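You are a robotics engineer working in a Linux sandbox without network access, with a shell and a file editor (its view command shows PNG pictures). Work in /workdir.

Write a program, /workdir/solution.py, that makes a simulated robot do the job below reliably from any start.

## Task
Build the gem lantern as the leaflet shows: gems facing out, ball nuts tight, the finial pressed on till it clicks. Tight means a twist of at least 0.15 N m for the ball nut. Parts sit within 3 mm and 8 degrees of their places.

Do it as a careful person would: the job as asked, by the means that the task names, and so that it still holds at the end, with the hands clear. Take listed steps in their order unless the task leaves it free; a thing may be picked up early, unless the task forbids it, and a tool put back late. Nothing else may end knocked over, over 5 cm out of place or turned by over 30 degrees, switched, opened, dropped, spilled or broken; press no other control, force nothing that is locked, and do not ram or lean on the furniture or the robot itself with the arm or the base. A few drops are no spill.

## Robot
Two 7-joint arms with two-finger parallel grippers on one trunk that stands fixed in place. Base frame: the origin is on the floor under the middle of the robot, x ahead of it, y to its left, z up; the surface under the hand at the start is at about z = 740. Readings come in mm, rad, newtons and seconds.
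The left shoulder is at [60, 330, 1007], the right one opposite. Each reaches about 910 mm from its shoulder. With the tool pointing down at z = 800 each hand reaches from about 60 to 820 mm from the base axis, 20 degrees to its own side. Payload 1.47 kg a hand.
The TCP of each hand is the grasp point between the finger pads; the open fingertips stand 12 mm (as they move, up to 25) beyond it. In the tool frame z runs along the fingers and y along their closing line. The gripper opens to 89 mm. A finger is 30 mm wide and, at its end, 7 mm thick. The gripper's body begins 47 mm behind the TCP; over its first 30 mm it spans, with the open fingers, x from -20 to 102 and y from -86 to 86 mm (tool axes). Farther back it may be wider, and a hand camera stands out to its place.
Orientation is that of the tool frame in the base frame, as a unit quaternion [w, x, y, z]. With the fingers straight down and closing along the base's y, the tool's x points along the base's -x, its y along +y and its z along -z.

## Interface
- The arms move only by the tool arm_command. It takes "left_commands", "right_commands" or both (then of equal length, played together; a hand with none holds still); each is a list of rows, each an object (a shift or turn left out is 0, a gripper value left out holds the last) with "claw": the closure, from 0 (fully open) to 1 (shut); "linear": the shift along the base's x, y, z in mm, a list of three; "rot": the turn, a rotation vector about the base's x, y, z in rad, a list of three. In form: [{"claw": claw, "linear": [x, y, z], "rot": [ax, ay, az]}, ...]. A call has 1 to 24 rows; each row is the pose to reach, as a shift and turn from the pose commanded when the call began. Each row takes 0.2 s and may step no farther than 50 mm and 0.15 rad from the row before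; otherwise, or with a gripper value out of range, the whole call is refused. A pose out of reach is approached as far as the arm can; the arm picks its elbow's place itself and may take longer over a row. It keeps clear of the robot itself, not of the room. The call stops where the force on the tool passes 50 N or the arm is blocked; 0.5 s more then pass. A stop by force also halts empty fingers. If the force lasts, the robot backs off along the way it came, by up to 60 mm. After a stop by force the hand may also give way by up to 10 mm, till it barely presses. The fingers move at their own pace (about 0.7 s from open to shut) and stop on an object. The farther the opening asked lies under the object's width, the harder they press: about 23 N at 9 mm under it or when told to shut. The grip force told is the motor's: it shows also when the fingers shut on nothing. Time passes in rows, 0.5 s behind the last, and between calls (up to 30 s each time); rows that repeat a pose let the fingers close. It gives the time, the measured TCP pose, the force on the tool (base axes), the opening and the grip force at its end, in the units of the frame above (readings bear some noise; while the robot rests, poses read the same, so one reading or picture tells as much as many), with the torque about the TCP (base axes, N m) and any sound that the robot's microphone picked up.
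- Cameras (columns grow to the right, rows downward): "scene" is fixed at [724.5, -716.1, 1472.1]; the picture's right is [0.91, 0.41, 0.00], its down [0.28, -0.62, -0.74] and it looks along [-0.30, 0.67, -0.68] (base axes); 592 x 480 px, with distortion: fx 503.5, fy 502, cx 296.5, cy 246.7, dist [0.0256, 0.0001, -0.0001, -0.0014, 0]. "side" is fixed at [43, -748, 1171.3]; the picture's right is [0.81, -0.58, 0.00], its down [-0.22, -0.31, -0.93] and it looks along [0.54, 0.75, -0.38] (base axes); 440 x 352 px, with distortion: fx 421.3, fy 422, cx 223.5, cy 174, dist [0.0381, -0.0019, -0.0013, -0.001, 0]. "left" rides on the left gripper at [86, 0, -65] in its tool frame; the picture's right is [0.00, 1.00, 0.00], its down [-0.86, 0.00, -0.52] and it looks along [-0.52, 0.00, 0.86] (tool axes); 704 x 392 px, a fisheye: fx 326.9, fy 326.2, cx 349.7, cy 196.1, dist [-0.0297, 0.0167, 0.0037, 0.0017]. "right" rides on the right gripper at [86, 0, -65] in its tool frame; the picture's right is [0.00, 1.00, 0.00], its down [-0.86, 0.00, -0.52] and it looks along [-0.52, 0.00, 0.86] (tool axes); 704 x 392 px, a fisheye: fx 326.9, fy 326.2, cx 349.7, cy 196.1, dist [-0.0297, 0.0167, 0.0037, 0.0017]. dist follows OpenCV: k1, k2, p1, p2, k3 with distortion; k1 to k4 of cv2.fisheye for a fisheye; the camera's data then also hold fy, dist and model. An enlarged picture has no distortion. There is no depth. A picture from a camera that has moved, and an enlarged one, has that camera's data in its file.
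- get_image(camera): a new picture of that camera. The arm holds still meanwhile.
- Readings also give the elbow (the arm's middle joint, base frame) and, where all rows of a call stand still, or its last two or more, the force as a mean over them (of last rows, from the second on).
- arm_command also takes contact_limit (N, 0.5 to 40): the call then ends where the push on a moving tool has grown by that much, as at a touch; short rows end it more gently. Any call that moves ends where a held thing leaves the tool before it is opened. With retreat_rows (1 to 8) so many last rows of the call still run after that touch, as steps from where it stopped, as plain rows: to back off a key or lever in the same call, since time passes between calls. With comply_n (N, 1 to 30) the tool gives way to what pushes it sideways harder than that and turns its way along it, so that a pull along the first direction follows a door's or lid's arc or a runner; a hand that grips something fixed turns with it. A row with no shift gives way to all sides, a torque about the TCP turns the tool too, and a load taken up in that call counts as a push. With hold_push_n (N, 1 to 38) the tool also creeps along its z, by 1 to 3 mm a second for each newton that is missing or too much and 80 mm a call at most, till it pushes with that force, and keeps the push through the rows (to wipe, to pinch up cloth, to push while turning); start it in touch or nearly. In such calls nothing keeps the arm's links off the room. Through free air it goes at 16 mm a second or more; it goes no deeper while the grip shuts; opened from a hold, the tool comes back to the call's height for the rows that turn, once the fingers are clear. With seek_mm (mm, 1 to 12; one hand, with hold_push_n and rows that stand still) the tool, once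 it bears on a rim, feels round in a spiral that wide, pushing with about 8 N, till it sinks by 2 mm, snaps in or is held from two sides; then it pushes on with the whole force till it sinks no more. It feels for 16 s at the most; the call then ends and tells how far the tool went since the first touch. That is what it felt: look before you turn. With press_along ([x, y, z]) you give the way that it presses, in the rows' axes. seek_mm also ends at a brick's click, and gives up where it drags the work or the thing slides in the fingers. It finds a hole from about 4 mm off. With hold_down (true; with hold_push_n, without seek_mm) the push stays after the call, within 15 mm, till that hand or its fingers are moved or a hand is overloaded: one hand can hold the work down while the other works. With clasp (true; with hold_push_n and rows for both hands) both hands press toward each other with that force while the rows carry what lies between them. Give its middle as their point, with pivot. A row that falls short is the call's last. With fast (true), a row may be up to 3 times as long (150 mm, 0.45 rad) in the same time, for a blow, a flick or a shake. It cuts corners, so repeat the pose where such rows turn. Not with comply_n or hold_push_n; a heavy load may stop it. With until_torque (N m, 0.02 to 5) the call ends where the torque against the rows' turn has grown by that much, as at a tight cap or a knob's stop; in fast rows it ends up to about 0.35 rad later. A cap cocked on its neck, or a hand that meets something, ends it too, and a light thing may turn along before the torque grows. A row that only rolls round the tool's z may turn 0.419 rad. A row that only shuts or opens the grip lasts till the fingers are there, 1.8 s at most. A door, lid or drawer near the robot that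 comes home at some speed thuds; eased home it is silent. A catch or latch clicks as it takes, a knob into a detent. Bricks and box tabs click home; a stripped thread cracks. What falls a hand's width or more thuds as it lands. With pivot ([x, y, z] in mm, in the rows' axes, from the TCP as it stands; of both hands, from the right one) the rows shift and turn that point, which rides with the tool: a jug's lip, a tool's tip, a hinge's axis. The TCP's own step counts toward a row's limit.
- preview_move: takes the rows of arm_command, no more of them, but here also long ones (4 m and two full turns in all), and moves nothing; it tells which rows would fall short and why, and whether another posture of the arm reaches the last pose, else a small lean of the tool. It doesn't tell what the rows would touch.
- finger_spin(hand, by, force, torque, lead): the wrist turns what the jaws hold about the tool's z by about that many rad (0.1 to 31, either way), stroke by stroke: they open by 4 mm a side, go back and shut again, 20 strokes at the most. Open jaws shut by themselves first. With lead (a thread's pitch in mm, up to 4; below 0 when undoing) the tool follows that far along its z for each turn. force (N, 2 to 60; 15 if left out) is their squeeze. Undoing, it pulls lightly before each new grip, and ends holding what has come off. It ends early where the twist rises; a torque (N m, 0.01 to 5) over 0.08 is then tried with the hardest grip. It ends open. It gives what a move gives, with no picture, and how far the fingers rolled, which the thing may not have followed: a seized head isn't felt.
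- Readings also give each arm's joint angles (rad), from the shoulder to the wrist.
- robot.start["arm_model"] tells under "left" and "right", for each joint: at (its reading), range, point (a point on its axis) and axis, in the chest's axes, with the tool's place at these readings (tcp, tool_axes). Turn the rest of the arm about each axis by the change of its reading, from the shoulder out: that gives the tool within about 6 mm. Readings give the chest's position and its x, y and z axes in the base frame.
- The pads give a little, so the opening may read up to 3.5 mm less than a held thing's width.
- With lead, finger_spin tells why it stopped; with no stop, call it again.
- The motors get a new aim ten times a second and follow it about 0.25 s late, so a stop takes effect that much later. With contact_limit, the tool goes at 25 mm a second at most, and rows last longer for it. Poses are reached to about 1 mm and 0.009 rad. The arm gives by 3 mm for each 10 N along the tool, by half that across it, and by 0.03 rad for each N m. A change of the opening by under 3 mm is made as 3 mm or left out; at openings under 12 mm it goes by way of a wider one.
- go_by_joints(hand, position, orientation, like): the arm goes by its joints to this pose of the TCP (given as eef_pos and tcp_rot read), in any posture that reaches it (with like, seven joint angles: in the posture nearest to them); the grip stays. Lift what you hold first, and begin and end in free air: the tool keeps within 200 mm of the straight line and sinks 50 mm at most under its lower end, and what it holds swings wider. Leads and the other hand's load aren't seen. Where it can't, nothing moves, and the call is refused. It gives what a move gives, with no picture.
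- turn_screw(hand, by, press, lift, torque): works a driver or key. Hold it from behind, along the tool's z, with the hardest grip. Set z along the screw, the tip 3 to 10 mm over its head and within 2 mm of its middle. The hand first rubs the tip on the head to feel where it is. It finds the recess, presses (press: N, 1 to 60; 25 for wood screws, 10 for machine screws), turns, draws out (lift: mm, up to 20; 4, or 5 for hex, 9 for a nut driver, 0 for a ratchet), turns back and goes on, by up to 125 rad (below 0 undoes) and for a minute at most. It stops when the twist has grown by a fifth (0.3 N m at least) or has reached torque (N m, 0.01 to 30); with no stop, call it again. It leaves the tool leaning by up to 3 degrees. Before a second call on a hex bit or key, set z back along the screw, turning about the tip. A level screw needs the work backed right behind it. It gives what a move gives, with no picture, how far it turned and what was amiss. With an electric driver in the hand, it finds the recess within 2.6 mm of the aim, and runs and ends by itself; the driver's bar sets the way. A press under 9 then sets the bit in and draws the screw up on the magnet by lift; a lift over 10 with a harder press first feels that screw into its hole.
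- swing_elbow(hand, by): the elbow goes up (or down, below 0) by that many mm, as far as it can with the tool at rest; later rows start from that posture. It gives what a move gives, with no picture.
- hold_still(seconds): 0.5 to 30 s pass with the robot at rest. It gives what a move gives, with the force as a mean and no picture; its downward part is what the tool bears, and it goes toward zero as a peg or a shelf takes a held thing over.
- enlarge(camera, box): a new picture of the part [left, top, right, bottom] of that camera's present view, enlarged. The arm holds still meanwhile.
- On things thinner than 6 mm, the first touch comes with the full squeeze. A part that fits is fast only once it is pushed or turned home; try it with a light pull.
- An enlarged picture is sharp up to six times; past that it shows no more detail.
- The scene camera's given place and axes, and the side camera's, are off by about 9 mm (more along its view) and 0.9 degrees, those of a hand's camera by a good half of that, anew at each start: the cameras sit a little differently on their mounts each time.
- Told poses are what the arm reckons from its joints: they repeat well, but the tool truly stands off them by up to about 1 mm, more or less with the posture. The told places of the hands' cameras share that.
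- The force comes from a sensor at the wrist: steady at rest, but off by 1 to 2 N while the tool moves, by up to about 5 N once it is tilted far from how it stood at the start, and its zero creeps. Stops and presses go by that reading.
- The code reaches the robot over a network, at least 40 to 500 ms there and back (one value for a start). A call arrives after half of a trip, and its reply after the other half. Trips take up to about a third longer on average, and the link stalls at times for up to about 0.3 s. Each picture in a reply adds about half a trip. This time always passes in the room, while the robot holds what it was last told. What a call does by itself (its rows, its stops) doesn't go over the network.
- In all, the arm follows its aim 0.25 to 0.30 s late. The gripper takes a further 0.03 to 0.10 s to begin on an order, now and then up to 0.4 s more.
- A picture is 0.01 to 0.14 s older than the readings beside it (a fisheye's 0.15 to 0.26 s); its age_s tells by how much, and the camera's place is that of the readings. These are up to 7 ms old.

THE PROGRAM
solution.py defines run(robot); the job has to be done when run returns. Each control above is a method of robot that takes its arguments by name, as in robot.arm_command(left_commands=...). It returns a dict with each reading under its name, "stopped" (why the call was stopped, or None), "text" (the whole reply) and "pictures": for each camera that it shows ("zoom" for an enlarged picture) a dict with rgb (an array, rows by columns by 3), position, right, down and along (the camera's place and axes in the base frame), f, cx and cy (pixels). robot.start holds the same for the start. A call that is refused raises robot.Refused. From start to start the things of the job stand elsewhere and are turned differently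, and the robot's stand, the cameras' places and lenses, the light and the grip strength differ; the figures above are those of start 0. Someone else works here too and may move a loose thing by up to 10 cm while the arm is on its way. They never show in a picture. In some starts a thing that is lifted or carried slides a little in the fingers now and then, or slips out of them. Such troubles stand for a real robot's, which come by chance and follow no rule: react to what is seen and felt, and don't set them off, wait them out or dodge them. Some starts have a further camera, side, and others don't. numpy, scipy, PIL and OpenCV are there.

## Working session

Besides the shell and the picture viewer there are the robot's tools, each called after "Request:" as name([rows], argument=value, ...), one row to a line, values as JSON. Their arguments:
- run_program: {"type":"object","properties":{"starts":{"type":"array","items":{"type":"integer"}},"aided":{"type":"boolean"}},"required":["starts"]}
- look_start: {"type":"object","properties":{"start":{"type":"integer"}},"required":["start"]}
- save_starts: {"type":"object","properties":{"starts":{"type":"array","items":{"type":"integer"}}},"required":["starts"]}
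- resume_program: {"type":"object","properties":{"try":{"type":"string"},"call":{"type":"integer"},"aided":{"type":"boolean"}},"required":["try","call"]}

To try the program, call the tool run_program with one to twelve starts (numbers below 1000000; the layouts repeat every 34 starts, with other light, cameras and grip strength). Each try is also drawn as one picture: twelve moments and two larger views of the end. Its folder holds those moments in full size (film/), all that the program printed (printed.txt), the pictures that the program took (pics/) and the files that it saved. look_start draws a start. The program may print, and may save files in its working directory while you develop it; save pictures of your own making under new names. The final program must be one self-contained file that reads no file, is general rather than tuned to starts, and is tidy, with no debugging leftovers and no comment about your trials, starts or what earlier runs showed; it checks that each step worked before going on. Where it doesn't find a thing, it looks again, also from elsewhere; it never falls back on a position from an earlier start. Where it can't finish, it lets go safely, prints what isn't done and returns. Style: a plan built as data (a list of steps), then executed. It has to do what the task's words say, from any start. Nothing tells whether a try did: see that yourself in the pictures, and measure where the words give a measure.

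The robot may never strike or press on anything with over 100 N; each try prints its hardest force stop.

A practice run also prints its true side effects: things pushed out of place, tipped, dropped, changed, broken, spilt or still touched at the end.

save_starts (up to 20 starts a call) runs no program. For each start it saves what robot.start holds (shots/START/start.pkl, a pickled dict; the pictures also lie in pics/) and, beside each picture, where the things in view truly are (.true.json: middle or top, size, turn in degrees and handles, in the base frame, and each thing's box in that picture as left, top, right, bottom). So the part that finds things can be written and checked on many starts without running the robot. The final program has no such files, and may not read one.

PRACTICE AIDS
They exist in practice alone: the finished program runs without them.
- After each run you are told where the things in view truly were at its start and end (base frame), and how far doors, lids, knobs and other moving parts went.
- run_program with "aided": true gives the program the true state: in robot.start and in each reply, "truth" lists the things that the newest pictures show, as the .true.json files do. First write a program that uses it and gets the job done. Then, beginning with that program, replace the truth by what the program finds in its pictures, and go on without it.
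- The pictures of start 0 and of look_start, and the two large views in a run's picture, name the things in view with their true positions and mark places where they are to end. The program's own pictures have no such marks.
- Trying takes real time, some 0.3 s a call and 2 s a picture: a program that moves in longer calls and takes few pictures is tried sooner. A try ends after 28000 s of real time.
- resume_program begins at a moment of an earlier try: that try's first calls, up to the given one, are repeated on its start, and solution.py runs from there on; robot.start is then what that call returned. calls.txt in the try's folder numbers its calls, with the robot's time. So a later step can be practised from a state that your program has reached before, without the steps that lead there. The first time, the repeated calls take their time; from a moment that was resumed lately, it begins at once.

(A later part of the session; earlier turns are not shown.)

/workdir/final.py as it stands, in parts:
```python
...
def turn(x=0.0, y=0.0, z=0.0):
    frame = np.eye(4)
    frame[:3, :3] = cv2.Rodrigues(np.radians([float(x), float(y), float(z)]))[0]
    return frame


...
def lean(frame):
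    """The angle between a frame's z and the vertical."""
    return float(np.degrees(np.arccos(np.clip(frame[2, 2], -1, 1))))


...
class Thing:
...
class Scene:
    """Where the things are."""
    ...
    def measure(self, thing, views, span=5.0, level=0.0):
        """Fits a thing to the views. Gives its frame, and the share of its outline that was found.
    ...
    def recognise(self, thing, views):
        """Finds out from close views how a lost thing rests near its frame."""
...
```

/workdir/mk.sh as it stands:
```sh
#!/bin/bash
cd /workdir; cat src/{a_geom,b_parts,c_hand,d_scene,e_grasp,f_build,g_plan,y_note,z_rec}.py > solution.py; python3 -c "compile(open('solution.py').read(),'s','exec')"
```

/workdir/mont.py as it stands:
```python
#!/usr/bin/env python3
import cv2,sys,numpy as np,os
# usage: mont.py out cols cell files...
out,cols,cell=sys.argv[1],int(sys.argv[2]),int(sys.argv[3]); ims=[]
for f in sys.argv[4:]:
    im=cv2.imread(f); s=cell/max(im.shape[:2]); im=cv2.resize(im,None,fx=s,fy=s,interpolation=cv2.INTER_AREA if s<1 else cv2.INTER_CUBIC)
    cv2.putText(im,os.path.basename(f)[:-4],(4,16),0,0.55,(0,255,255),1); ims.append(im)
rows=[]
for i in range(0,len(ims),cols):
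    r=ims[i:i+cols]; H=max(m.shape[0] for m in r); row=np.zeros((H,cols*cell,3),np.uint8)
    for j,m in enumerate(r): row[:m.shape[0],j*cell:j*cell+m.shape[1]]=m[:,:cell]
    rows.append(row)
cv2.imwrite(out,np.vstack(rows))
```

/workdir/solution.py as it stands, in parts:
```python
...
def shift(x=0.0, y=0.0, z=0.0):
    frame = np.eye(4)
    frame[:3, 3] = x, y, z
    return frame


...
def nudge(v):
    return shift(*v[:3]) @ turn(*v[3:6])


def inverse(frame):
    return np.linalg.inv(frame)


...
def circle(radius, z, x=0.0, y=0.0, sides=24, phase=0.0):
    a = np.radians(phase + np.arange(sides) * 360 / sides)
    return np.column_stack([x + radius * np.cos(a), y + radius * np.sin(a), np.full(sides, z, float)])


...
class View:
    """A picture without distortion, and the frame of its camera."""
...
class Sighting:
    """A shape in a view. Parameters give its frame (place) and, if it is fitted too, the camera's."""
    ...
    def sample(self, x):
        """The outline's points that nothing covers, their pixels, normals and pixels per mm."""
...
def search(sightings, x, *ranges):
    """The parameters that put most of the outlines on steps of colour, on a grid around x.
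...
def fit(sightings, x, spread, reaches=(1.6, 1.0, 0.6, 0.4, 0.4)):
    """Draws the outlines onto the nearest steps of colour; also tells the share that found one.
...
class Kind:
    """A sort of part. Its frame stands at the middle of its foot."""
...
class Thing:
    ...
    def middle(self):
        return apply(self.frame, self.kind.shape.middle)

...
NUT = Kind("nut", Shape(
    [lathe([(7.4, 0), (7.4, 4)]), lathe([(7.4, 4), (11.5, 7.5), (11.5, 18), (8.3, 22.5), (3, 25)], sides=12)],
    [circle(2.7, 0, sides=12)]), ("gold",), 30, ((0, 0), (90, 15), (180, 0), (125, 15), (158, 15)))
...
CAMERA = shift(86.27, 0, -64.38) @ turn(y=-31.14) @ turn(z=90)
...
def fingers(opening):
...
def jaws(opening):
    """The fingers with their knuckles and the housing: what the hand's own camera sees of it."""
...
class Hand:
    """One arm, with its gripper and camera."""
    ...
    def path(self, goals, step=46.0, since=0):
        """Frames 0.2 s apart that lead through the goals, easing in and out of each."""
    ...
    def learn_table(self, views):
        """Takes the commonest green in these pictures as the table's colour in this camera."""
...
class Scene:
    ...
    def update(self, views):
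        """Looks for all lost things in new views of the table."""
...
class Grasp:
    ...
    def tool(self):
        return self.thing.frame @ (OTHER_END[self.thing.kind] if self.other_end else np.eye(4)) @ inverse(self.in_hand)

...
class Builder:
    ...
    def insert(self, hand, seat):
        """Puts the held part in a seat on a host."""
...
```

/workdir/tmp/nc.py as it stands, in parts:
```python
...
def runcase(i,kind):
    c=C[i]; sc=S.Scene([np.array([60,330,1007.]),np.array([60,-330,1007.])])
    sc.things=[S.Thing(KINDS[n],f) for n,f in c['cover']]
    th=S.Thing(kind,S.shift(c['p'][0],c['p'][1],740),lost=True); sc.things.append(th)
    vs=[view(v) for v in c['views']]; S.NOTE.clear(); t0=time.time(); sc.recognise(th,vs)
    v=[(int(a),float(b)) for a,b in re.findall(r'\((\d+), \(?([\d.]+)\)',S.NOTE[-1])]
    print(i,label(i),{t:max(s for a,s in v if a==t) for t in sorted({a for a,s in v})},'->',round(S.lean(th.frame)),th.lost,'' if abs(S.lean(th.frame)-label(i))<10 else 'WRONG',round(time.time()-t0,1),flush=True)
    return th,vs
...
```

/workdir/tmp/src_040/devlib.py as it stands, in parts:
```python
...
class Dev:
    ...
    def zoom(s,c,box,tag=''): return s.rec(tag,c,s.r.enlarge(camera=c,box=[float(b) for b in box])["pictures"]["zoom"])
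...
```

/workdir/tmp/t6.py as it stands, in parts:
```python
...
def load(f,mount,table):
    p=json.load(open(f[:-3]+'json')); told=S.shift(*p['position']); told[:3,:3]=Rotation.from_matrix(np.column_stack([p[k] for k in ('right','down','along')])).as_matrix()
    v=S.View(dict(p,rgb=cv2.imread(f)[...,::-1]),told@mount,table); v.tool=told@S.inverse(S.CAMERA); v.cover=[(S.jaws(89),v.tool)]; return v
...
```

View /workdir/tmp/m.png

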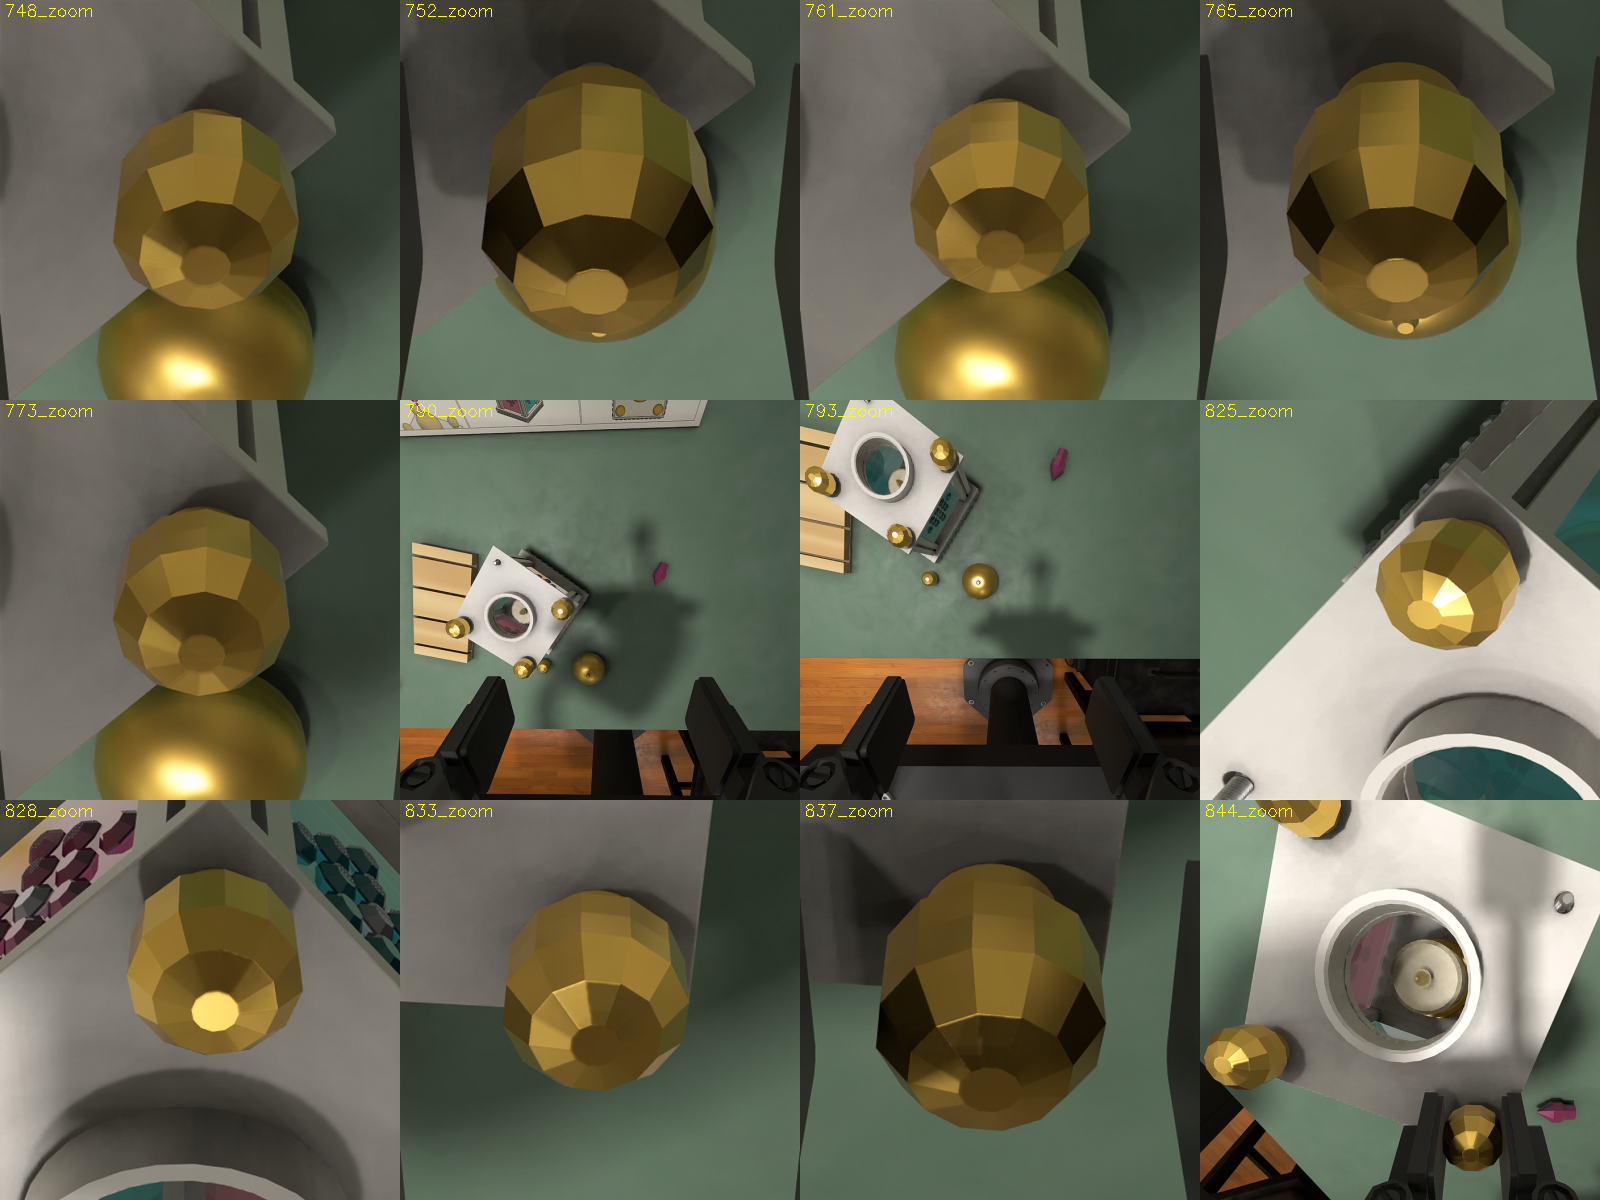

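```bash
cd /workdir; cat tmp/ld.py; cat tmp/nc.py | head -40; P=runs/040_start474/pics; ls $P | sort -n | grep png | tail -130 | sed 's/_zoom.png//' | tr '\n' ' '; grep -n finger_spin runs/040_start474/calls.txt
```

```text
import sys,pickle,glob,numpy as np
sys.path.insert(0,'/workdir')
import solution as S, dbg
def scene(st):
    sc=S.Scene([np.array([60,330,1007.]),np.array([60,-330,1007.])])
    for t,(n,f,on,lost,hue) in zip(sc.things,st['things']):
        assert t.kind.name==n; t.frame=f.copy(); t.on=None if on is None else sc.things[on]; t.lost=lost; t.hue=hue
    sc.bare=np.unpackbits(st['bare'])[:sc.bare.size].reshape(sc.bare.shape)
    return sc
def view(d):
    v=S.View(dict(rgb=d['rgb'],f=d['f'],cx=d['centre'][0]+.5,cy=d['centre'][1]+.5),d['frame'],d['table']); v.tool=d['tool']; v.cover=[(S.jaws(round(d['opening'])),v.tool)]; return v
def cap(run): return pickle.load(open(glob.glob(f'/workdir/runs/{run}')[0]+'/cap.pkl','rb'))
from scipy.spatial.transform import Rotation
import cv2
class Run:
    def __init__(s,run):
        s.dir=glob.glob(f'/workdir/runs/{run}')[0]; s.log=pickle.load(open(s.dir+'/rec.pkl','rb')); s.steps=pickle.load(open(s.dir+'/steps.pkl','rb'))
        files=sorted(glob.glob(s.dir+'/pics/*zoom.png'),key=lambda f:int(f.split('/')[-1].split('_')[0]))
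        s.looks=[i for i,(n,k,r) in enumerate(s.log) if n=='enlarge' and not isinstance(r,str)]
        s.file=dict(zip(s.looks,files[-len(s.looks):]))
    def step(s,k): return [(c,st) for c,st,i in s.steps if i==k][0]
    def view(s,i):
        name=s.log[i][1]['camera']; p=s.log[i][2]['pictures']['zoom']; mount,table,_=s.steps[-1][1]['hands'][name=='right']
        told=S.shift(*p['position']); told[:3,:3]=Rotation.from_matrix(np.column_stack([p[k] for k in ('right','down','along')])).as_matrix()
        op=next(s.log[j][2][name+'_gripper_width'] for j in range(i,-1,-1) if isinstance(s.log[j][2],dict) and name+'_gripper_width' in s.log[j][2])
        v=S.View(dict(p,rgb=cv2.imread(s.file[i])[...,::-1]),told@mount,table); v.tool=told@S.inverse(S.CAMERA); v.cover=[(S.jaws(round(op)),v.tool)]; v.name=name
        return v
def drop(path):
    d=pickle.load(open(glob.glob('/workdir/runs/'+path)[0],'rb')); sc=scene(d['state']); vs=[]
    for png,f,c,frame,table,tool in d['views']:
        v=S.View(dict(rgb=cv2.imdecode(png,1),f=f,cx=c[0]+.5,cy=c[1]+.5),frame,table); v.tool=tool; v.cover=[(S.jaws(89),tool)]; vs.append(v)
    return sc,vs,sc.things[d['extra']['thing']],d['extra']
def crop(v,p,r=90,size=380):
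    c=v.project(np.array([p],float))[0]; k=v.f*r/np.linalg.norm(v.frame[:3,3]-p)
    M=np.array([[size/2/k,0,size/2-c[0]*size/2/k],[0,size/2/k,size/2-c[1]*size/2/k]])
    return cv2.warpAffine(v.rgb[...,::-1],M,(size,size),flags=cv2.INTER_CUBIC)
def near(vs,p,n=4):
    return sorted([v for v in vs if v.inside(v.project(np.array([p],float)),20)[0]],key=lambda v:np.linalg.norm(v.frame[:3,3]-p))[:n]
import sys,pickle,re,time,numpy as np
sys.path.insert(0,'/workdir')
import solution as S
from ld import view
C=pickle.load(open('/workdir/tmp/nutcases.pkl','rb'))
LAB={1:90,3:90,4:90,9:90,57:90,58:158}
def label(i): return LAB.get(i, C[i]['tr'][0][2] if C[i]['tr'] else 0)
KINDS={k.name:k for k in [*S.STOCK,S.POST,S.PANE]}
def runcase(i,kind):
    c=C[i]; sc=S.Scene([np.array([60,330,1007.]),np.array([60,-330,1007.])])
    sc.things=[S.Thing(KINDS[n],f) for n,f in c['cover']]
    th=S.Thing(kind,S.shift(c['p'][0],c['p'][1],740),lost=True); sc.things.append(th)
    vs=[view(v) for v in c['views']]; S.NOTE.clear(); t0=time.time(); sc.recognise(th,vs)
    v=[(int(a),float(b)) for a,b in re.findall(r'\((\d+), \(?([\d.]+)\)',S.NOTE[-1])]
    print(i,label(i),{t:max(s for a,s in v if a==t) for t in sorted({a for a,s in v})},'->',round(S.lean(th.frame)),th.lost,'' if abs(S.lean(th.frame)-label(i))<10 else 'WRONG',round(time.time()-t0,1),flush=True)
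    return th,vs
if __name__=='__main__':
    for i in sys.argv[1:]: runcase(int(i),S.NUT)
457 470 476 480 490 491 495 496 516 523 527 536 537 541 542 552 556 560 569 573 582 586 593 597 601 611 612 616 617 628 632 636 644 648 656 660 665 669 674 684 687 690 693 696 699 705 708 711 714 717 720 727 730 734 738 748 751 754 757 760 763 768 771 775 778 781 784 790 793 797 801 805 817 820 824 828 836 837 841 842 886 894 897 900 903 906 910 915 918 921 924 927 930 937 939 946 951 959 960 964 965 973 976 979 982 985 988 995 996 999 1000 1005 1006 1020 1023 1027 1031 1041 1042 1045 1046 1050 1051 1129 1130 1133 1134 1139 1140 1150 511:511 961.7 s finger_spin
523:523 1029.4 s finger_spin
535:535 1082.5 s finger_spin
583:583 1218.5 s finger_spin
594:594 1291.0 s finger_spin
605:605 1341.1 s finger_spin
```

View /workdir/runs/040_start474/film.png

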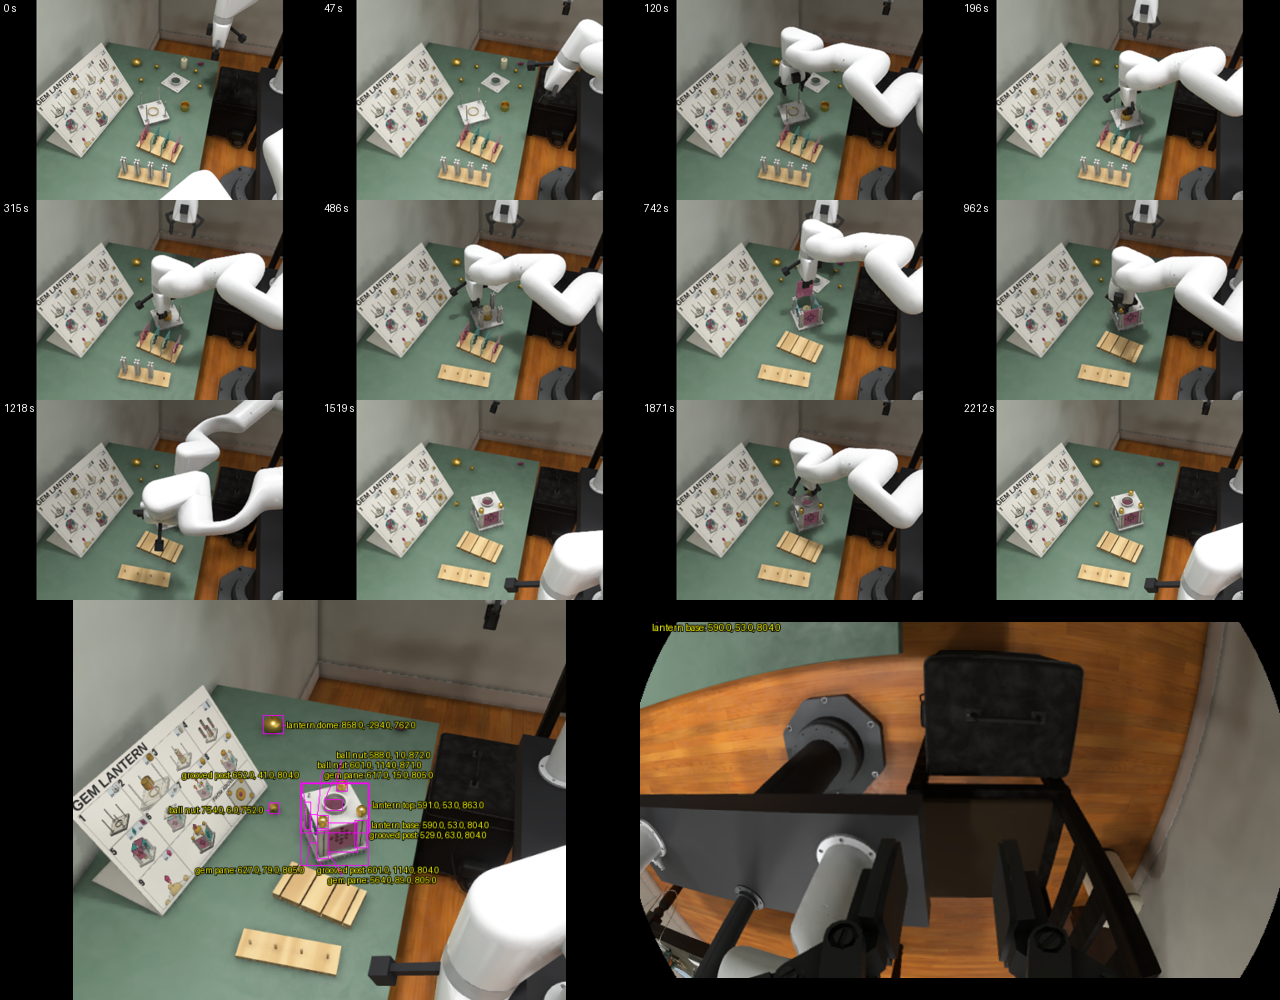

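```bash
cd /workdir; P=runs/040_start474/pics; python3 mont.py tmp/m.png 6 300 $(for n in 669 674 727 730 734 738 790 793 797 801 805 817 820 824 828 836 837 841 842 886 937 939 946 951 959 960 964 965 995 996 999 1000 1005 1006 1020 1023 1027 1031 1041 1042 1050 1051 1129 1130 1133 1139 1140 1150; do echo $P/${n}_zoom.png; done)
```

```text
(no output)
```

View /workdir/tmp/m.png

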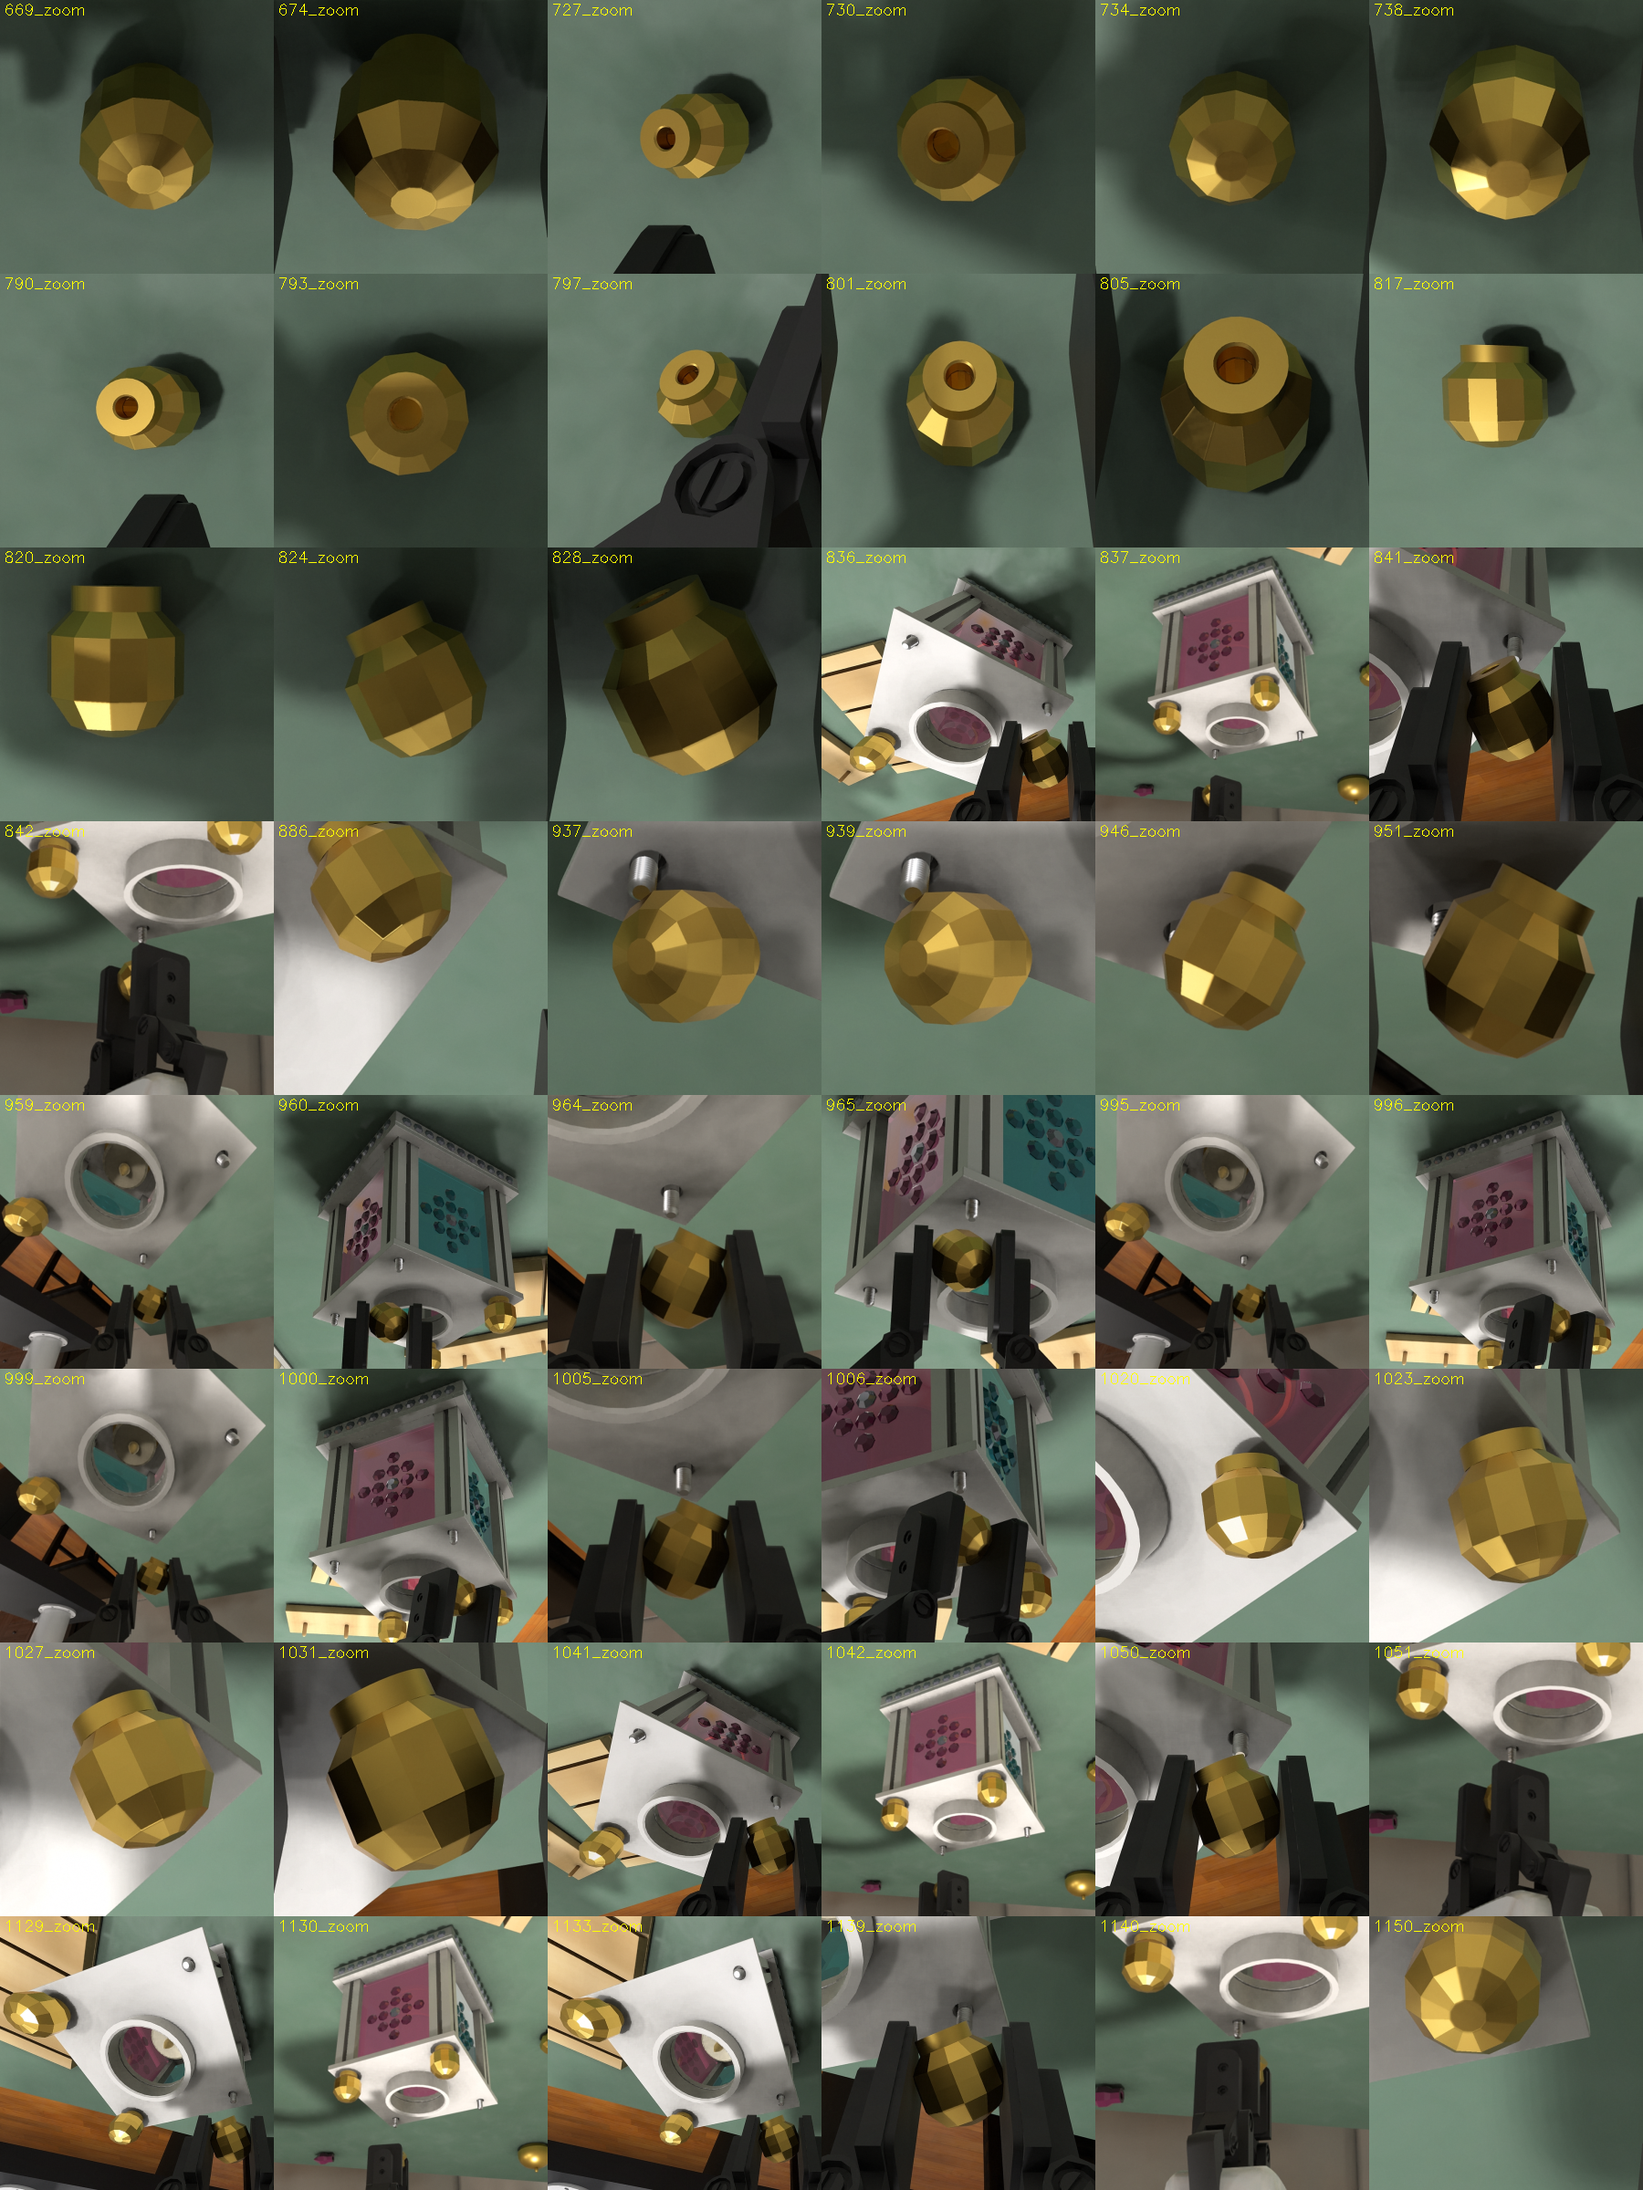

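```bash
cd /workdir; ./mk.sh; cat > tmp/fl.py <<'EOF'
"""views of a run of the final file (no rec.pkl): mounts from its calibration pictures"""
import sys,json,glob,cv2,numpy as np
sys.path.insert(0,'/workdir')
import solution as S
from scipy.spatial.transform import Rotation
class FRun:
    def __init__(s,run):
        s.dir=glob.glob(f'/workdir/runs/{run}')[0]
        s.ns=sorted(int(f.split('/')[-1].split('_')[0]) for f in glob.glob(s.dir+'/pics/*zoom.png'))
        s.mount={}; s.table={}
        for name,k in (('left',0),('right',8)):
            sg=[]
            for n,op in zip(s.ns[k:k+2],(18,88.8)):
                v=s.raw(n,np.eye(4)); sg.append(S.Sighting(v,S.fingers(op),lambda x:np.eye(4),camera=lambda x:S.CAMERA@S.nudge(x),shade=1))
            x=S.search(sg,np.zeros(6),(0,15,1),(1,15,1),(2,24,2)); x,sh=S.fit(sg,x,[4,4,4,.5,.5,.5],(2,1.6,1,.6,.4,.4,.3))
            s.mount[name]=S.nudge(x); print(name,x.round(1),round(sh,2))
            h=S.Hand.__new__(S.Hand); h.table=np.zeros(2,np.float32); h.learn_table([s.raw(n,np.eye(4)) for n in s.ns[k+2:k+8]]); s.table[name]=h.table
    def raw(s,n,mount,table=None):
        p=json.load(open(f'{s.dir}/pics/{n:03d}_zoom.json'))
        told=S.shift(*p['position']); told[:3,:3]=Rotation.from_matrix(np.column_stack([p[k] for k in ('right','down','along')])).as_matrix()
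        v=S.View(dict(p,rgb=cv2.imread(f'{s.dir}/pics/{n:03d}_zoom.png')[...,::-1]),told@mount,np.zeros(2,np.float32) if table is None else table); v.tool=told@S.inverse(S.CAMERA)
        return v
    def view(s,n,hand,opening=88.8):
        v=s.raw(n,s.mount[hand],s.table[hand]); v.cover=[(S.jaws(round(opening)),v.tool)]; v.opening=opening; return v
def ray(v,z,px=None):
    px=v.size/2 if px is None else np.array(px,float)
    d=v.frame[:3,:3]@np.array([*((px-v.centre)/v.f),1]); o=v.frame[:3,3]; return o+d*(z-o[2])/d[2]
EOF
cat > tmp/t5.py <<'EOF'
from fl import *
np.set_printoptions(precision=2,suppress=True)
r=FRun('040_start474')
for a,b,z in ((727,730,752),(790,793,752),(817,820,752),(937,939,871),(1020,1023,871)):
    for h in ('left','right'):
        print(a,h,ray(r.view(a,h),z),ray(r.view(b,h),z),r.view(b,h).tool[:3,3])
r=FRun('040_start471')
for n in (748,752,761,765,773): print(n,ray(r.view(n,'left'),875),r.view(n,'left').tool[:3,3])
EOF
cd tmp; python3 t5.py; python3 -c "
import pickle
C=pickle.load(open('nutcases.pkl','rb')); print(len(C),C[0].keys(),C[0]['views'][0].keys(),C[0]['p'],C[0]['tr'])"
```

```text
left [-2.8  3.8 -7.4  0.1 -0.1 -0.5] 0.73
right [ 3.6  0.5 -0.1 -0.1 -0.1 -0.2] 0.78
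727 left [ 755.74 -254.67  752.  ] [ 756.15 -262.74  752.  ] [ 760.22 -269.95  817.02]
727 right [ 759.9  -265.32  752.  ] [ 760.35 -269.36  752.  ] [ 760.22 -269.95  817.02]
790 left [ 749.94 -259.01  752.  ] [ 754.67 -265.76  752.  ] [ 758.34 -269.99  821.61]
790 right [ 758.14 -266.75  752.  ] [ 761.13 -270.13  752.  ] [ 758.34 -269.99  821.61]
817 left [ 500.68 -131.27  752.  ] [ 499.17 -138.8   752.  ] [ 501.11 -145.5   811.75]
817 right [ 504.23 -142.72  752.  ] [ 503.16 -145.47  752.  ] [ 501.11 -145.5   811.75]
937 left [593.47 -14.55 871.  ] [593.25 -14.03 871.  ] [591.22  -5.85 933.59]
937 right [593.14  -6.75 871.  ] [592.94  -6.26 871.  ] [591.22  -5.85 933.59]
1020 left [589.08  12.68 871.  ] [588.05   3.64 871.  ] [593.17  -3.56 934.36]
1020 right [592.71   1.29 871.  ] [592.07  -3.05 871.  ] [593.17  -3.56 934.36]
left [ 0.   4.8 -9.2  0.1 -0.1 -0.1] 0.7
right [ 2.6 -1.3 -8.6  0.  -0.2 -0.1] 0.76
748 [657.66  95.7  875.  ] [658.77  95.71 937.12]
752 [656.26  94.71 875.  ] [657.39  95.15 893.99]
761 [657.1   94.97 875.  ] [659.15  94.97 939.25]
765 [657.    95.04 875.  ] [660.01  95.39 894.86]
773 [659.06  95.19 875.  ] [661.77  95.88 941.59]
77 dict_keys(['run', 'p', 'tr', 'old', 'cover', 'views']) dict_keys(['rgb', 'f', 'centre', 'frame', 'table', 'tool', 'opening']) [558.77  82.33 752.5 ] []
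```

```bash
cd /workdir/tmp; cat > t6.py <<'EOF'
from fl import *
import pickle,re
np.set_printoptions(precision=2,suppress=True)
C=pickle.load(open('nutcases.pkl','rb'))[:77]
def pack(v): return dict(rgb=v.rgb,f=v.f,centre=v.centre,frame=v.frame,table=v.table,tool=v.tool,opening=v.opening)
r=FRun('040_start474')
base=S.shift(590,53,740)@S.turn(z=-55); cov=[('base',base),('top',base@S.shift(z=114))]
for a,b,z,lab in ((727,730,752,158),(790,793,752,180),(817,820,752,90),(937,939,871,90),(1020,1023,871,90)):
    best=None
    for h in ('left','right'):
        vs=[r.view(a,h),r.view(b,h)]; p=ray(vs[1],z)
        sc=S.Scene([np.array([60,330,1007.]),np.array([60,-330,1007.])]); K={k.name:k for k in S.STOCK}
        sc.things=[S.Thing(K[n],f) for n,f in cov]; th=S.Thing(S.NUT,S.shift(p[0],p[1],z-12),lost=True); sc.things.append(th)
        S.NOTE.clear(); sc.recognise(th,vs)
        v=[(int(x),float(y)) for x,y in re.findall(r'\((\d+), \(?([\d.]+)\)',S.NOTE[-1])]
        m=max(s for _,s in v)
        print(a,h,lab,{t:max(s for x,s in v if x==t) for t in sorted({x for x,s in v})},'->',round(S.lean(th.frame)),th.middle)
        if not best or m>best[0]: best=(m,dict(run='040_474',p=p,tr=[(0,0,lab)],old=None,cover=cov,views=[pack(q) for q in vs]))
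    C.append(best[1])
pickle.dump(C,open('nutcases.pkl','wb'))
r=FRun('040_start471')
sc=S.Scene([np.array([60,330,1007.]),np.array([60,-330,1007.])]); sc.things=[]
th=S.Thing(S.NUT,S.shift(657,95,864))
for n,span in ((748,10),(752,3),(761,10),(765,3),(773,10)):
    v=r.view(n,'left',38); f,sh=sc.measure(th,[v],span,1.5*(span<5)); print(n,f[:3,3],sh)
    if sh>.45: th.frame=f
for z in (858,860,862,864,866):
    f,sh=sc.measure(S.Thing(S.NUT,S.shift(657,95,z)),[v],10,0); print(z,f[:3,3],sh)
EOF
python3 t6.py
```

```text
left [-2.8  3.8 -7.4  0.1 -0.1 -0.5] 0.73
right [ 3.6  0.5 -0.1 -0.1 -0.1 -0.2] 0.78
727 left 158 {0: 0.59, 90: 0.58, 125: 0.45, 158: 0.6, 180: 0.53} -> 0 [ 756.82 -262.22  754.06]
727 right 158 {0: 0.59, 90: 0.63, 125: 0.53, 158: 0.99, 180: 0.46} -> 158 [ 760.72 -269.99  752.89]
790 left 180 {0: 0.56, 90: 0.57, 125: 0.45, 158: 0.51, 180: 0.46} -> 0 [ 755.55 -264.29  755.67]
790 right 180 {0: 0.53, 90: 0.6, 125: 0.51, 158: 0.98, 180: 0.47} -> 158 [ 760.67 -269.78  752.34]
817 left 90 {0: 0.42, 90: 0.42, 125: 0.5, 158: 0.41, 180: 0.38} -> 0 [ 499.17 -138.8   752.5 ]
817 right 90 {0: 0.62, 90: 0.61, 125: 0.67, 158: 0.51, 180: 0.39} -> 125 [ 510.05 -142.36  752.4 ]
937 left 90 {0: 0.68, 90: 0.63, 125: 0.6, 158: 0.57, 180: 0.39} -> 0 [591.97 -12.56 873.11]
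937 right 90 {0: 0.58, 90: 0.61, 125: 0.59, 158: 0.61, 180: 0.38} -> 0 [591.02  -5.77 872.86]
1020 left 90 {0: 0.39, 90: 0.43, 125: 0.42, 158: 0.37, 180: 0.35} -> 0 [588.05   3.64 871.5 ]
1020 right 90 {0: 0.59, 90: 0.65, 125: 0.51, 158: 0.5, 180: 0.38} -> 90 [590.64  -5.47 872.73]
left [ 0.   4.8 -9.2  0.1 -0.1 -0.1] 0.7
right [ 2.6 -1.3 -8.6  0.  -0.2 -0.1] 0.76
748 [657.56  94.87 864.  ] 0.9452054794520548
752 [658.34  95.15 865.31] 0.9208333333333333
761 [659.52  95.36 865.31] 0.9073170731707317
765 [661.6   95.53 867.56] 0.8291666666666667
773 [661.41  95.78 867.56] 0.4057971014492754
858 [656.17  94.55 858.  ] 0.9951690821256038
860 [657.45  94.71 860.  ] 1.0
862 [658.7   94.94 862.  ] 0.8405797101449275
864 [659.88  95.07 864.  ] 0.6763285024154589
866 [661.15  94.85 866.  ] 0.4782608695652174
```

```bash
cd /workdir/tmp; cat > t7.py <<'EOF'
import sys,pickle,re,time,numpy as np
sys.path.insert(0,'/workdir')
import solution as S, nc
K=S.Kind('nut',S.NUT.shape,S.NUT.hues,30,((0,0),(90,15),(180,0),(62,15),(125,15),(158,15)))
nc.LAB.update({77:158,78:158,79:62,80:62,81:62})
for i in (map(int,sys.argv[1:]) if sys.argv[1:] else range(len(nc.C))): nc.runcase(i,K)
EOF
(python3 t7.py $(seq 0 2 81) > o1.txt & python3 t7.py $(seq 1 2 81) > o2.txt; wait); cat o1.txt o2.txt | sort -n | tr -d "{}," | sed 's/: /:/g; s/False//'
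```

```text
0 0 0:0.88 62:0.72 90:0.6 125:0.53 158:0.47 180:0.54 -> 0   9.0
1 90 0:0.7 62:0.69 90:0.95 125:0.56 158:0.6 180:0.47 -> 90   7.8
2 0 0:0.99 62:0.69 90:0.6 125:0.62 158:0.55 180:0.67 -> 0   9.8
3 90 0:0.66 62:0.69 90:0.98 125:0.58 158:0.48 180:0.37 -> 90   8.2
4 90 0:0.64 62:0.63 90:0.94 125:0.58 158:0.56 180:0.42 -> 90   7.4
5 0 0:1.0 62:0.7 90:0.55 125:0.51 158:0.47 180:0.66 -> 0   10.0
6 0 0:1.0 62:0.79 90:0.74 125:0.72 158:0.67 180:0.73 -> 0   8.3
7 0 0:0.93 62:0.77 90:0.63 125:0.65 158:0.56 180:0.65 -> 0   10.4
8 0 0:0.94 62:0.73 90:0.58 125:0.54 158:0.5 180:0.62 -> 0   8.5
9 90 0:0.78 62:0.66 90:0.93 125:0.62 158:0.52 180:0.41 -> 90   8.1
10 0 0:1.0 62:0.73 90:0.62 125:0.6 158:0.55 180:0.7 -> 0   10.0
11 0 0:0.99 62:0.77 90:0.72 125:0.74 158:0.68 180:0.73 -> 0   9.0
12 90 0:0.63 62:0.73 90:0.98 125:0.68 158:0.64 180:0.48 -> 90   9.0
13 90 0:0.7 62:0.62 90:0.93 125:0.65 158:0.59 180:0.58 -> 90   9.0
14 0 0:1.0 62:0.76 90:0.72 125:0.69 158:0.7 180:0.76 -> 0   9.0
15 0 0:0.94 62:0.74 90:0.69 125:0.68 158:0.67 180:0.69 -> 0   8.8
16 0 0:0.98 62:0.77 90:0.72 125:0.74 158:0.65 180:0.7 -> 0   6.2
17 0 0:0.98 62:0.72 90:0.63 125:0.64 158:0.56 180:0.63 -> 0   6.2
18 0 0:0.97 62:0.7 90:0.62 125:0.61 158:0.55 180:0.66 -> 0   5.9
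19 0 0:0.95 62:0.67 90:0.57 125:0.56 158:0.48 180:0.7 -> 0   7.0
20 0 0:1.0 62:0.73 90:0.59 125:0.56 158:0.53 180:0.68 -> 0   6.1
21 90 0:0.67 62:0.7 90:0.98 125:0.63 158:0.54 180:0.45 -> 90   5.9
22 90 0:0.68 62:0.76 90:0.99 125:0.63 158:0.55 180:0.45 -> 90   6.1
23 0 0:1.0 62:0.73 90:0.56 125:0.57 158:0.49 180:0.72 -> 0   6.3
24 0 0:1.0 62:0.76 90:0.69 125:0.69 158:0.61 180:0.73 -> 0   7.1
25 0 0:0.99 62:0.75 90:0.65 125:0.61 158:0.58 180:0.73 -> 0   7.3
26 0 0:0.53 62:0.41 90:0.34 125:0.34 158:0.28 180:0.36 -> 0   7.2
27 0 0:0.98 62:0.76 90:0.63 125:0.63 158:0.58 180:0.67 -> 0   6.5
28 0 0:0.98 62:0.73 90:0.64 125:0.75 158:0.64 180:0.81 -> 0   5.8
29 0 0:0.96 62:0.74 90:0.65 125:0.73 158:0.66 180:0.8 -> 0   7.4
30 0 0:0.95 62:0.7 90:0.54 125:0.55 158:0.51 180:0.63 -> 0   6.3
31 0 0:1.0 62:0.72 90:0.58 125:0.54 158:0.48 180:0.59 -> 0   6.1
32 0 0:0.97 62:0.71 90:0.55 125:0.54 158:0.49 180:0.63 -> 0   7.6
33 90 0:0.6 62:0.65 90:0.93 125:0.52 158:0.47 180:0.42 -> 90   9.1
34 90 0:0.74 62:0.68 90:0.97 125:0.71 158:0.54 180:0.49 -> 90   8.2
35 90 0:0.72 62:0.7 90:0.97 125:0.57 158:0.63 180:0.52 -> 90   11.4
36 90 0:0.71 62:0.73 90:0.99 125:0.61 158:0.62 180:0.52 -> 90   7.6
37 90 0:0.32 62:0.36 90:0.34 125:0.27 158:0.37 180:0.23 -> 0 True WRONG 11.1
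38 90 0:0.69 62:0.67 90:0.97 125:0.53 158:0.57 180:0.35 -> 90   9.1
39 0 0:0.97 62:0.68 90:0.54 125:0.54 158:0.49 180:0.62 -> 0   10.3
40 0 0:0.99 62:0.69 90:0.59 125:0.63 158:0.57 180:0.71 -> 0   9.2
41 0 0:1.0 62:0.73 90:0.65 125:0.61 158:0.57 180:0.72 -> 0   11.0
42 158 0:0.6 62:0.63 90:0.62 125:0.51 158:0.98 180:0.51 -> 158   8.9
43 158 0:0.67 62:0.64 90:0.58 125:0.56 158:1.0 180:0.53 -> 158   7.9
44 180 0:0.98 62:0.84 90:0.66 125:0.48 158:0.53 180:0.96 -> 0  WRONG 8.7
45 125 0:0.78 62:0.8 90:0.73 125:0.97 158:0.65 180:0.57 -> 125   8.1
46 90 0:0.8 62:0.74 90:0.98 125:0.55 158:0.58 180:0.47 -> 90   11.4
47 90 0:0.71 62:0.77 90:0.99 125:0.6 158:0.54 180:0.46 -> 90   9.6
48 0 0:0.96 62:0.73 90:0.65 125:0.66 158:0.58 180:0.7 -> 0   11.1
49 0 0:0.97 62:0.72 90:0.53 125:0.59 158:0.48 180:0.63 -> 0   10.3
50 0 0:0.95 62:0.7 90:0.58 125:0.59 158:0.49 180:0.56 -> 0   11.3
51 0 0:1.0 62:0.72 90:0.59 125:0.54 158:0.51 180:0.69 -> 0   10.9
52 0 0:1.0 62:0.72 90:0.58 125:0.58 158:0.49 180:0.67 -> 0   11.3
53 0 0:0.96 62:0.75 90:0.69 125:0.71 158:0.7 180:0.71 -> 0   11.0
54 0 0:0.96 62:0.69 90:0.59 125:0.55 158:0.5 180:0.61 -> 0   10.2
55 0 0:1.0 62:0.71 90:0.57 125:0.58 158:0.51 180:0.69 -> 0   11.0
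56 0 0:0.92 62:0.69 90:0.57 125:0.49 158:0.53 180:0.78 -> 0   7.6
57 90 0:0.64 62:0.7 90:0.94 125:0.6 158:0.5 180:0.41 -> 90   9.5
58 158 0:0.71 62:0.62 90:0.62 125:0.5 158:0.99 180:0.49 -> 158   7.7
59 0 0:0.99 62:0.7 90:0.54 125:0.5 158:0.46 180:0.6 -> 0   8.6
60 0 0:0.96 62:0.71 90:0.6 125:0.69 158:0.56 180:0.63 -> 0   7.6
61 0 0:0.96 62:0.68 90:0.63 125:0.64 158:0.54 180:0.64 -> 0   9.4
62 0 0:0.99 62:0.74 90:0.63 125:0.63 158:0.56 180:0.7 -> 0   8.1
63 0 0:0.99 62:0.68 90:0.61 125:0.59 158:0.5 180:0.73 -> 0   9.2
64 0 0:0.57 62:0.82 90:0.96 125:0.59 158:0.53 180:0.46 -> 90  WRONG 9.3
65 0 0:0.92 62:0.71 90:0.63 125:0.64 158:0.55 180:0.66 -> 0   9.1
66 0 0:0.55 62:0.75 90:0.96 125:0.61 158:0.54 180:0.46 -> 90  WRONG 11.6
67 0 0:0.84 62:0.66 90:0.59 125:0.6 158:0.54 180:0.62 -> 0   9.0
68 0 0:0.96 62:0.73 90:0.63 125:0.63 158:0.54 180:0.67 -> 0   9.5
69 0 0:0.69 62:0.7 90:0.96 125:0.64 158:0.57 180:0.46 -> 90  WRONG 10.2
70 0 0:0.92 62:0.7 90:0.64 125:0.6 158:0.53 180:0.65 -> 0   7.9
71 0 0:0.55 62:0.74 90:0.94 125:0.65 158:0.57 180:0.46 -> 90  WRONG 9.1
72 0 0:0.99 62:0.76 90:0.71 125:0.69 158:0.65 180:0.69 -> 0   10.9
73 0 0:0.76 62:0.98 90:0.71 125:0.78 158:0.77 180:0.64 -> 62  WRONG 10.9
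74 0 0:1.0 62:0.79 90:0.73 125:0.69 158:0.71 180:0.71 -> 0   10.4
75 0 0:0.97 62:0.79 90:0.71 125:0.66 158:0.66 180:0.68 -> 0   9.7
76 0 0:0.98 62:0.79 90:0.63 125:0.67 158:0.58 180:0.73 -> 0   10.2
77 158 0:0.59 62:0.65 90:0.63 125:0.53 158:0.99 180:0.46 -> 158   5.5
78 158 0:0.53 62:0.62 90:0.6 125:0.51 158:0.98 180:0.47 -> 158   6.8
79 62 0:0.62 62:0.96 90:0.61 125:0.67 158:0.51 180:0.39 -> 62   5.6
80 62 0:0.68 62:0.75 90:0.63 125:0.6 158:0.57 180:0.39 -> 62   6.8
81 62 0:0.59 62:0.68 90:0.65 125:0.51 158:0.5 180:0.38 -> 62   5.5
```

```bash
cd /workdir/tmp; cat > t8.py <<'EOF'
import sys,cv2,numpy as np
sys.path.insert(0,'/workdir')
import solution as S, nc
K=S.Kind('nut',S.NUT.shape,S.NUT.hues,30,((0,0),(90,15),(180,0),(62,15),(125,15),(158,15)))
ims=[]
for i in map(int,sys.argv[1:]):
    th,vs=nc.runcase(i,K); print(nc.C[i]['run'],th.middle.round(1))
    for v in vs:
        im=v.rgb[...,::-1].copy()
        for p in S.Sighting(v,K.shape,lambda x:th.frame).sample(None)[1]: cv2.circle(im,(int(p[0]),int(p[1])),2,(0,0,255),-1)
        im=cv2.resize(im,(400,400)); cv2.putText(im,str(i),(5,20),0,.7,(0,255,255),2); ims.append(im)
cv2.imwrite('m.png',np.vstack([np.hstack(ims[k:k+4]) for k in range(0,len(ims),4)]))
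EOF
python3 t8.py 44 73 80 81
```

```text
44 180 {0: 0.98, 62: 0.84, 90: 0.66, 125: 0.48, 158: 0.53, 180: 0.96} -> 0 False WRONG 7.6
034_start269 [ 847.8 -104.7  751.9]
73 0 {0: 0.76, 62: 0.98, 90: 0.71, 125: 0.78, 158: 0.77, 180: 0.64} -> 62 False WRONG 11.1
037_start394 [ 655.7 -224.3  753.5]
80 90 {0: 0.68, 62: 0.75, 90: 0.63, 125: 0.6, 158: 0.57, 180: 0.39} -> 62 False WRONG 8.5
040_474 [590.6 -12.3 875.9]
81 90 {0: 0.59, 62: 0.68, 90: 0.65, 125: 0.51, 158: 0.5, 180: 0.38} -> 62 False WRONG 8.2
040_474 [590.9  -4.9 872.1]
```

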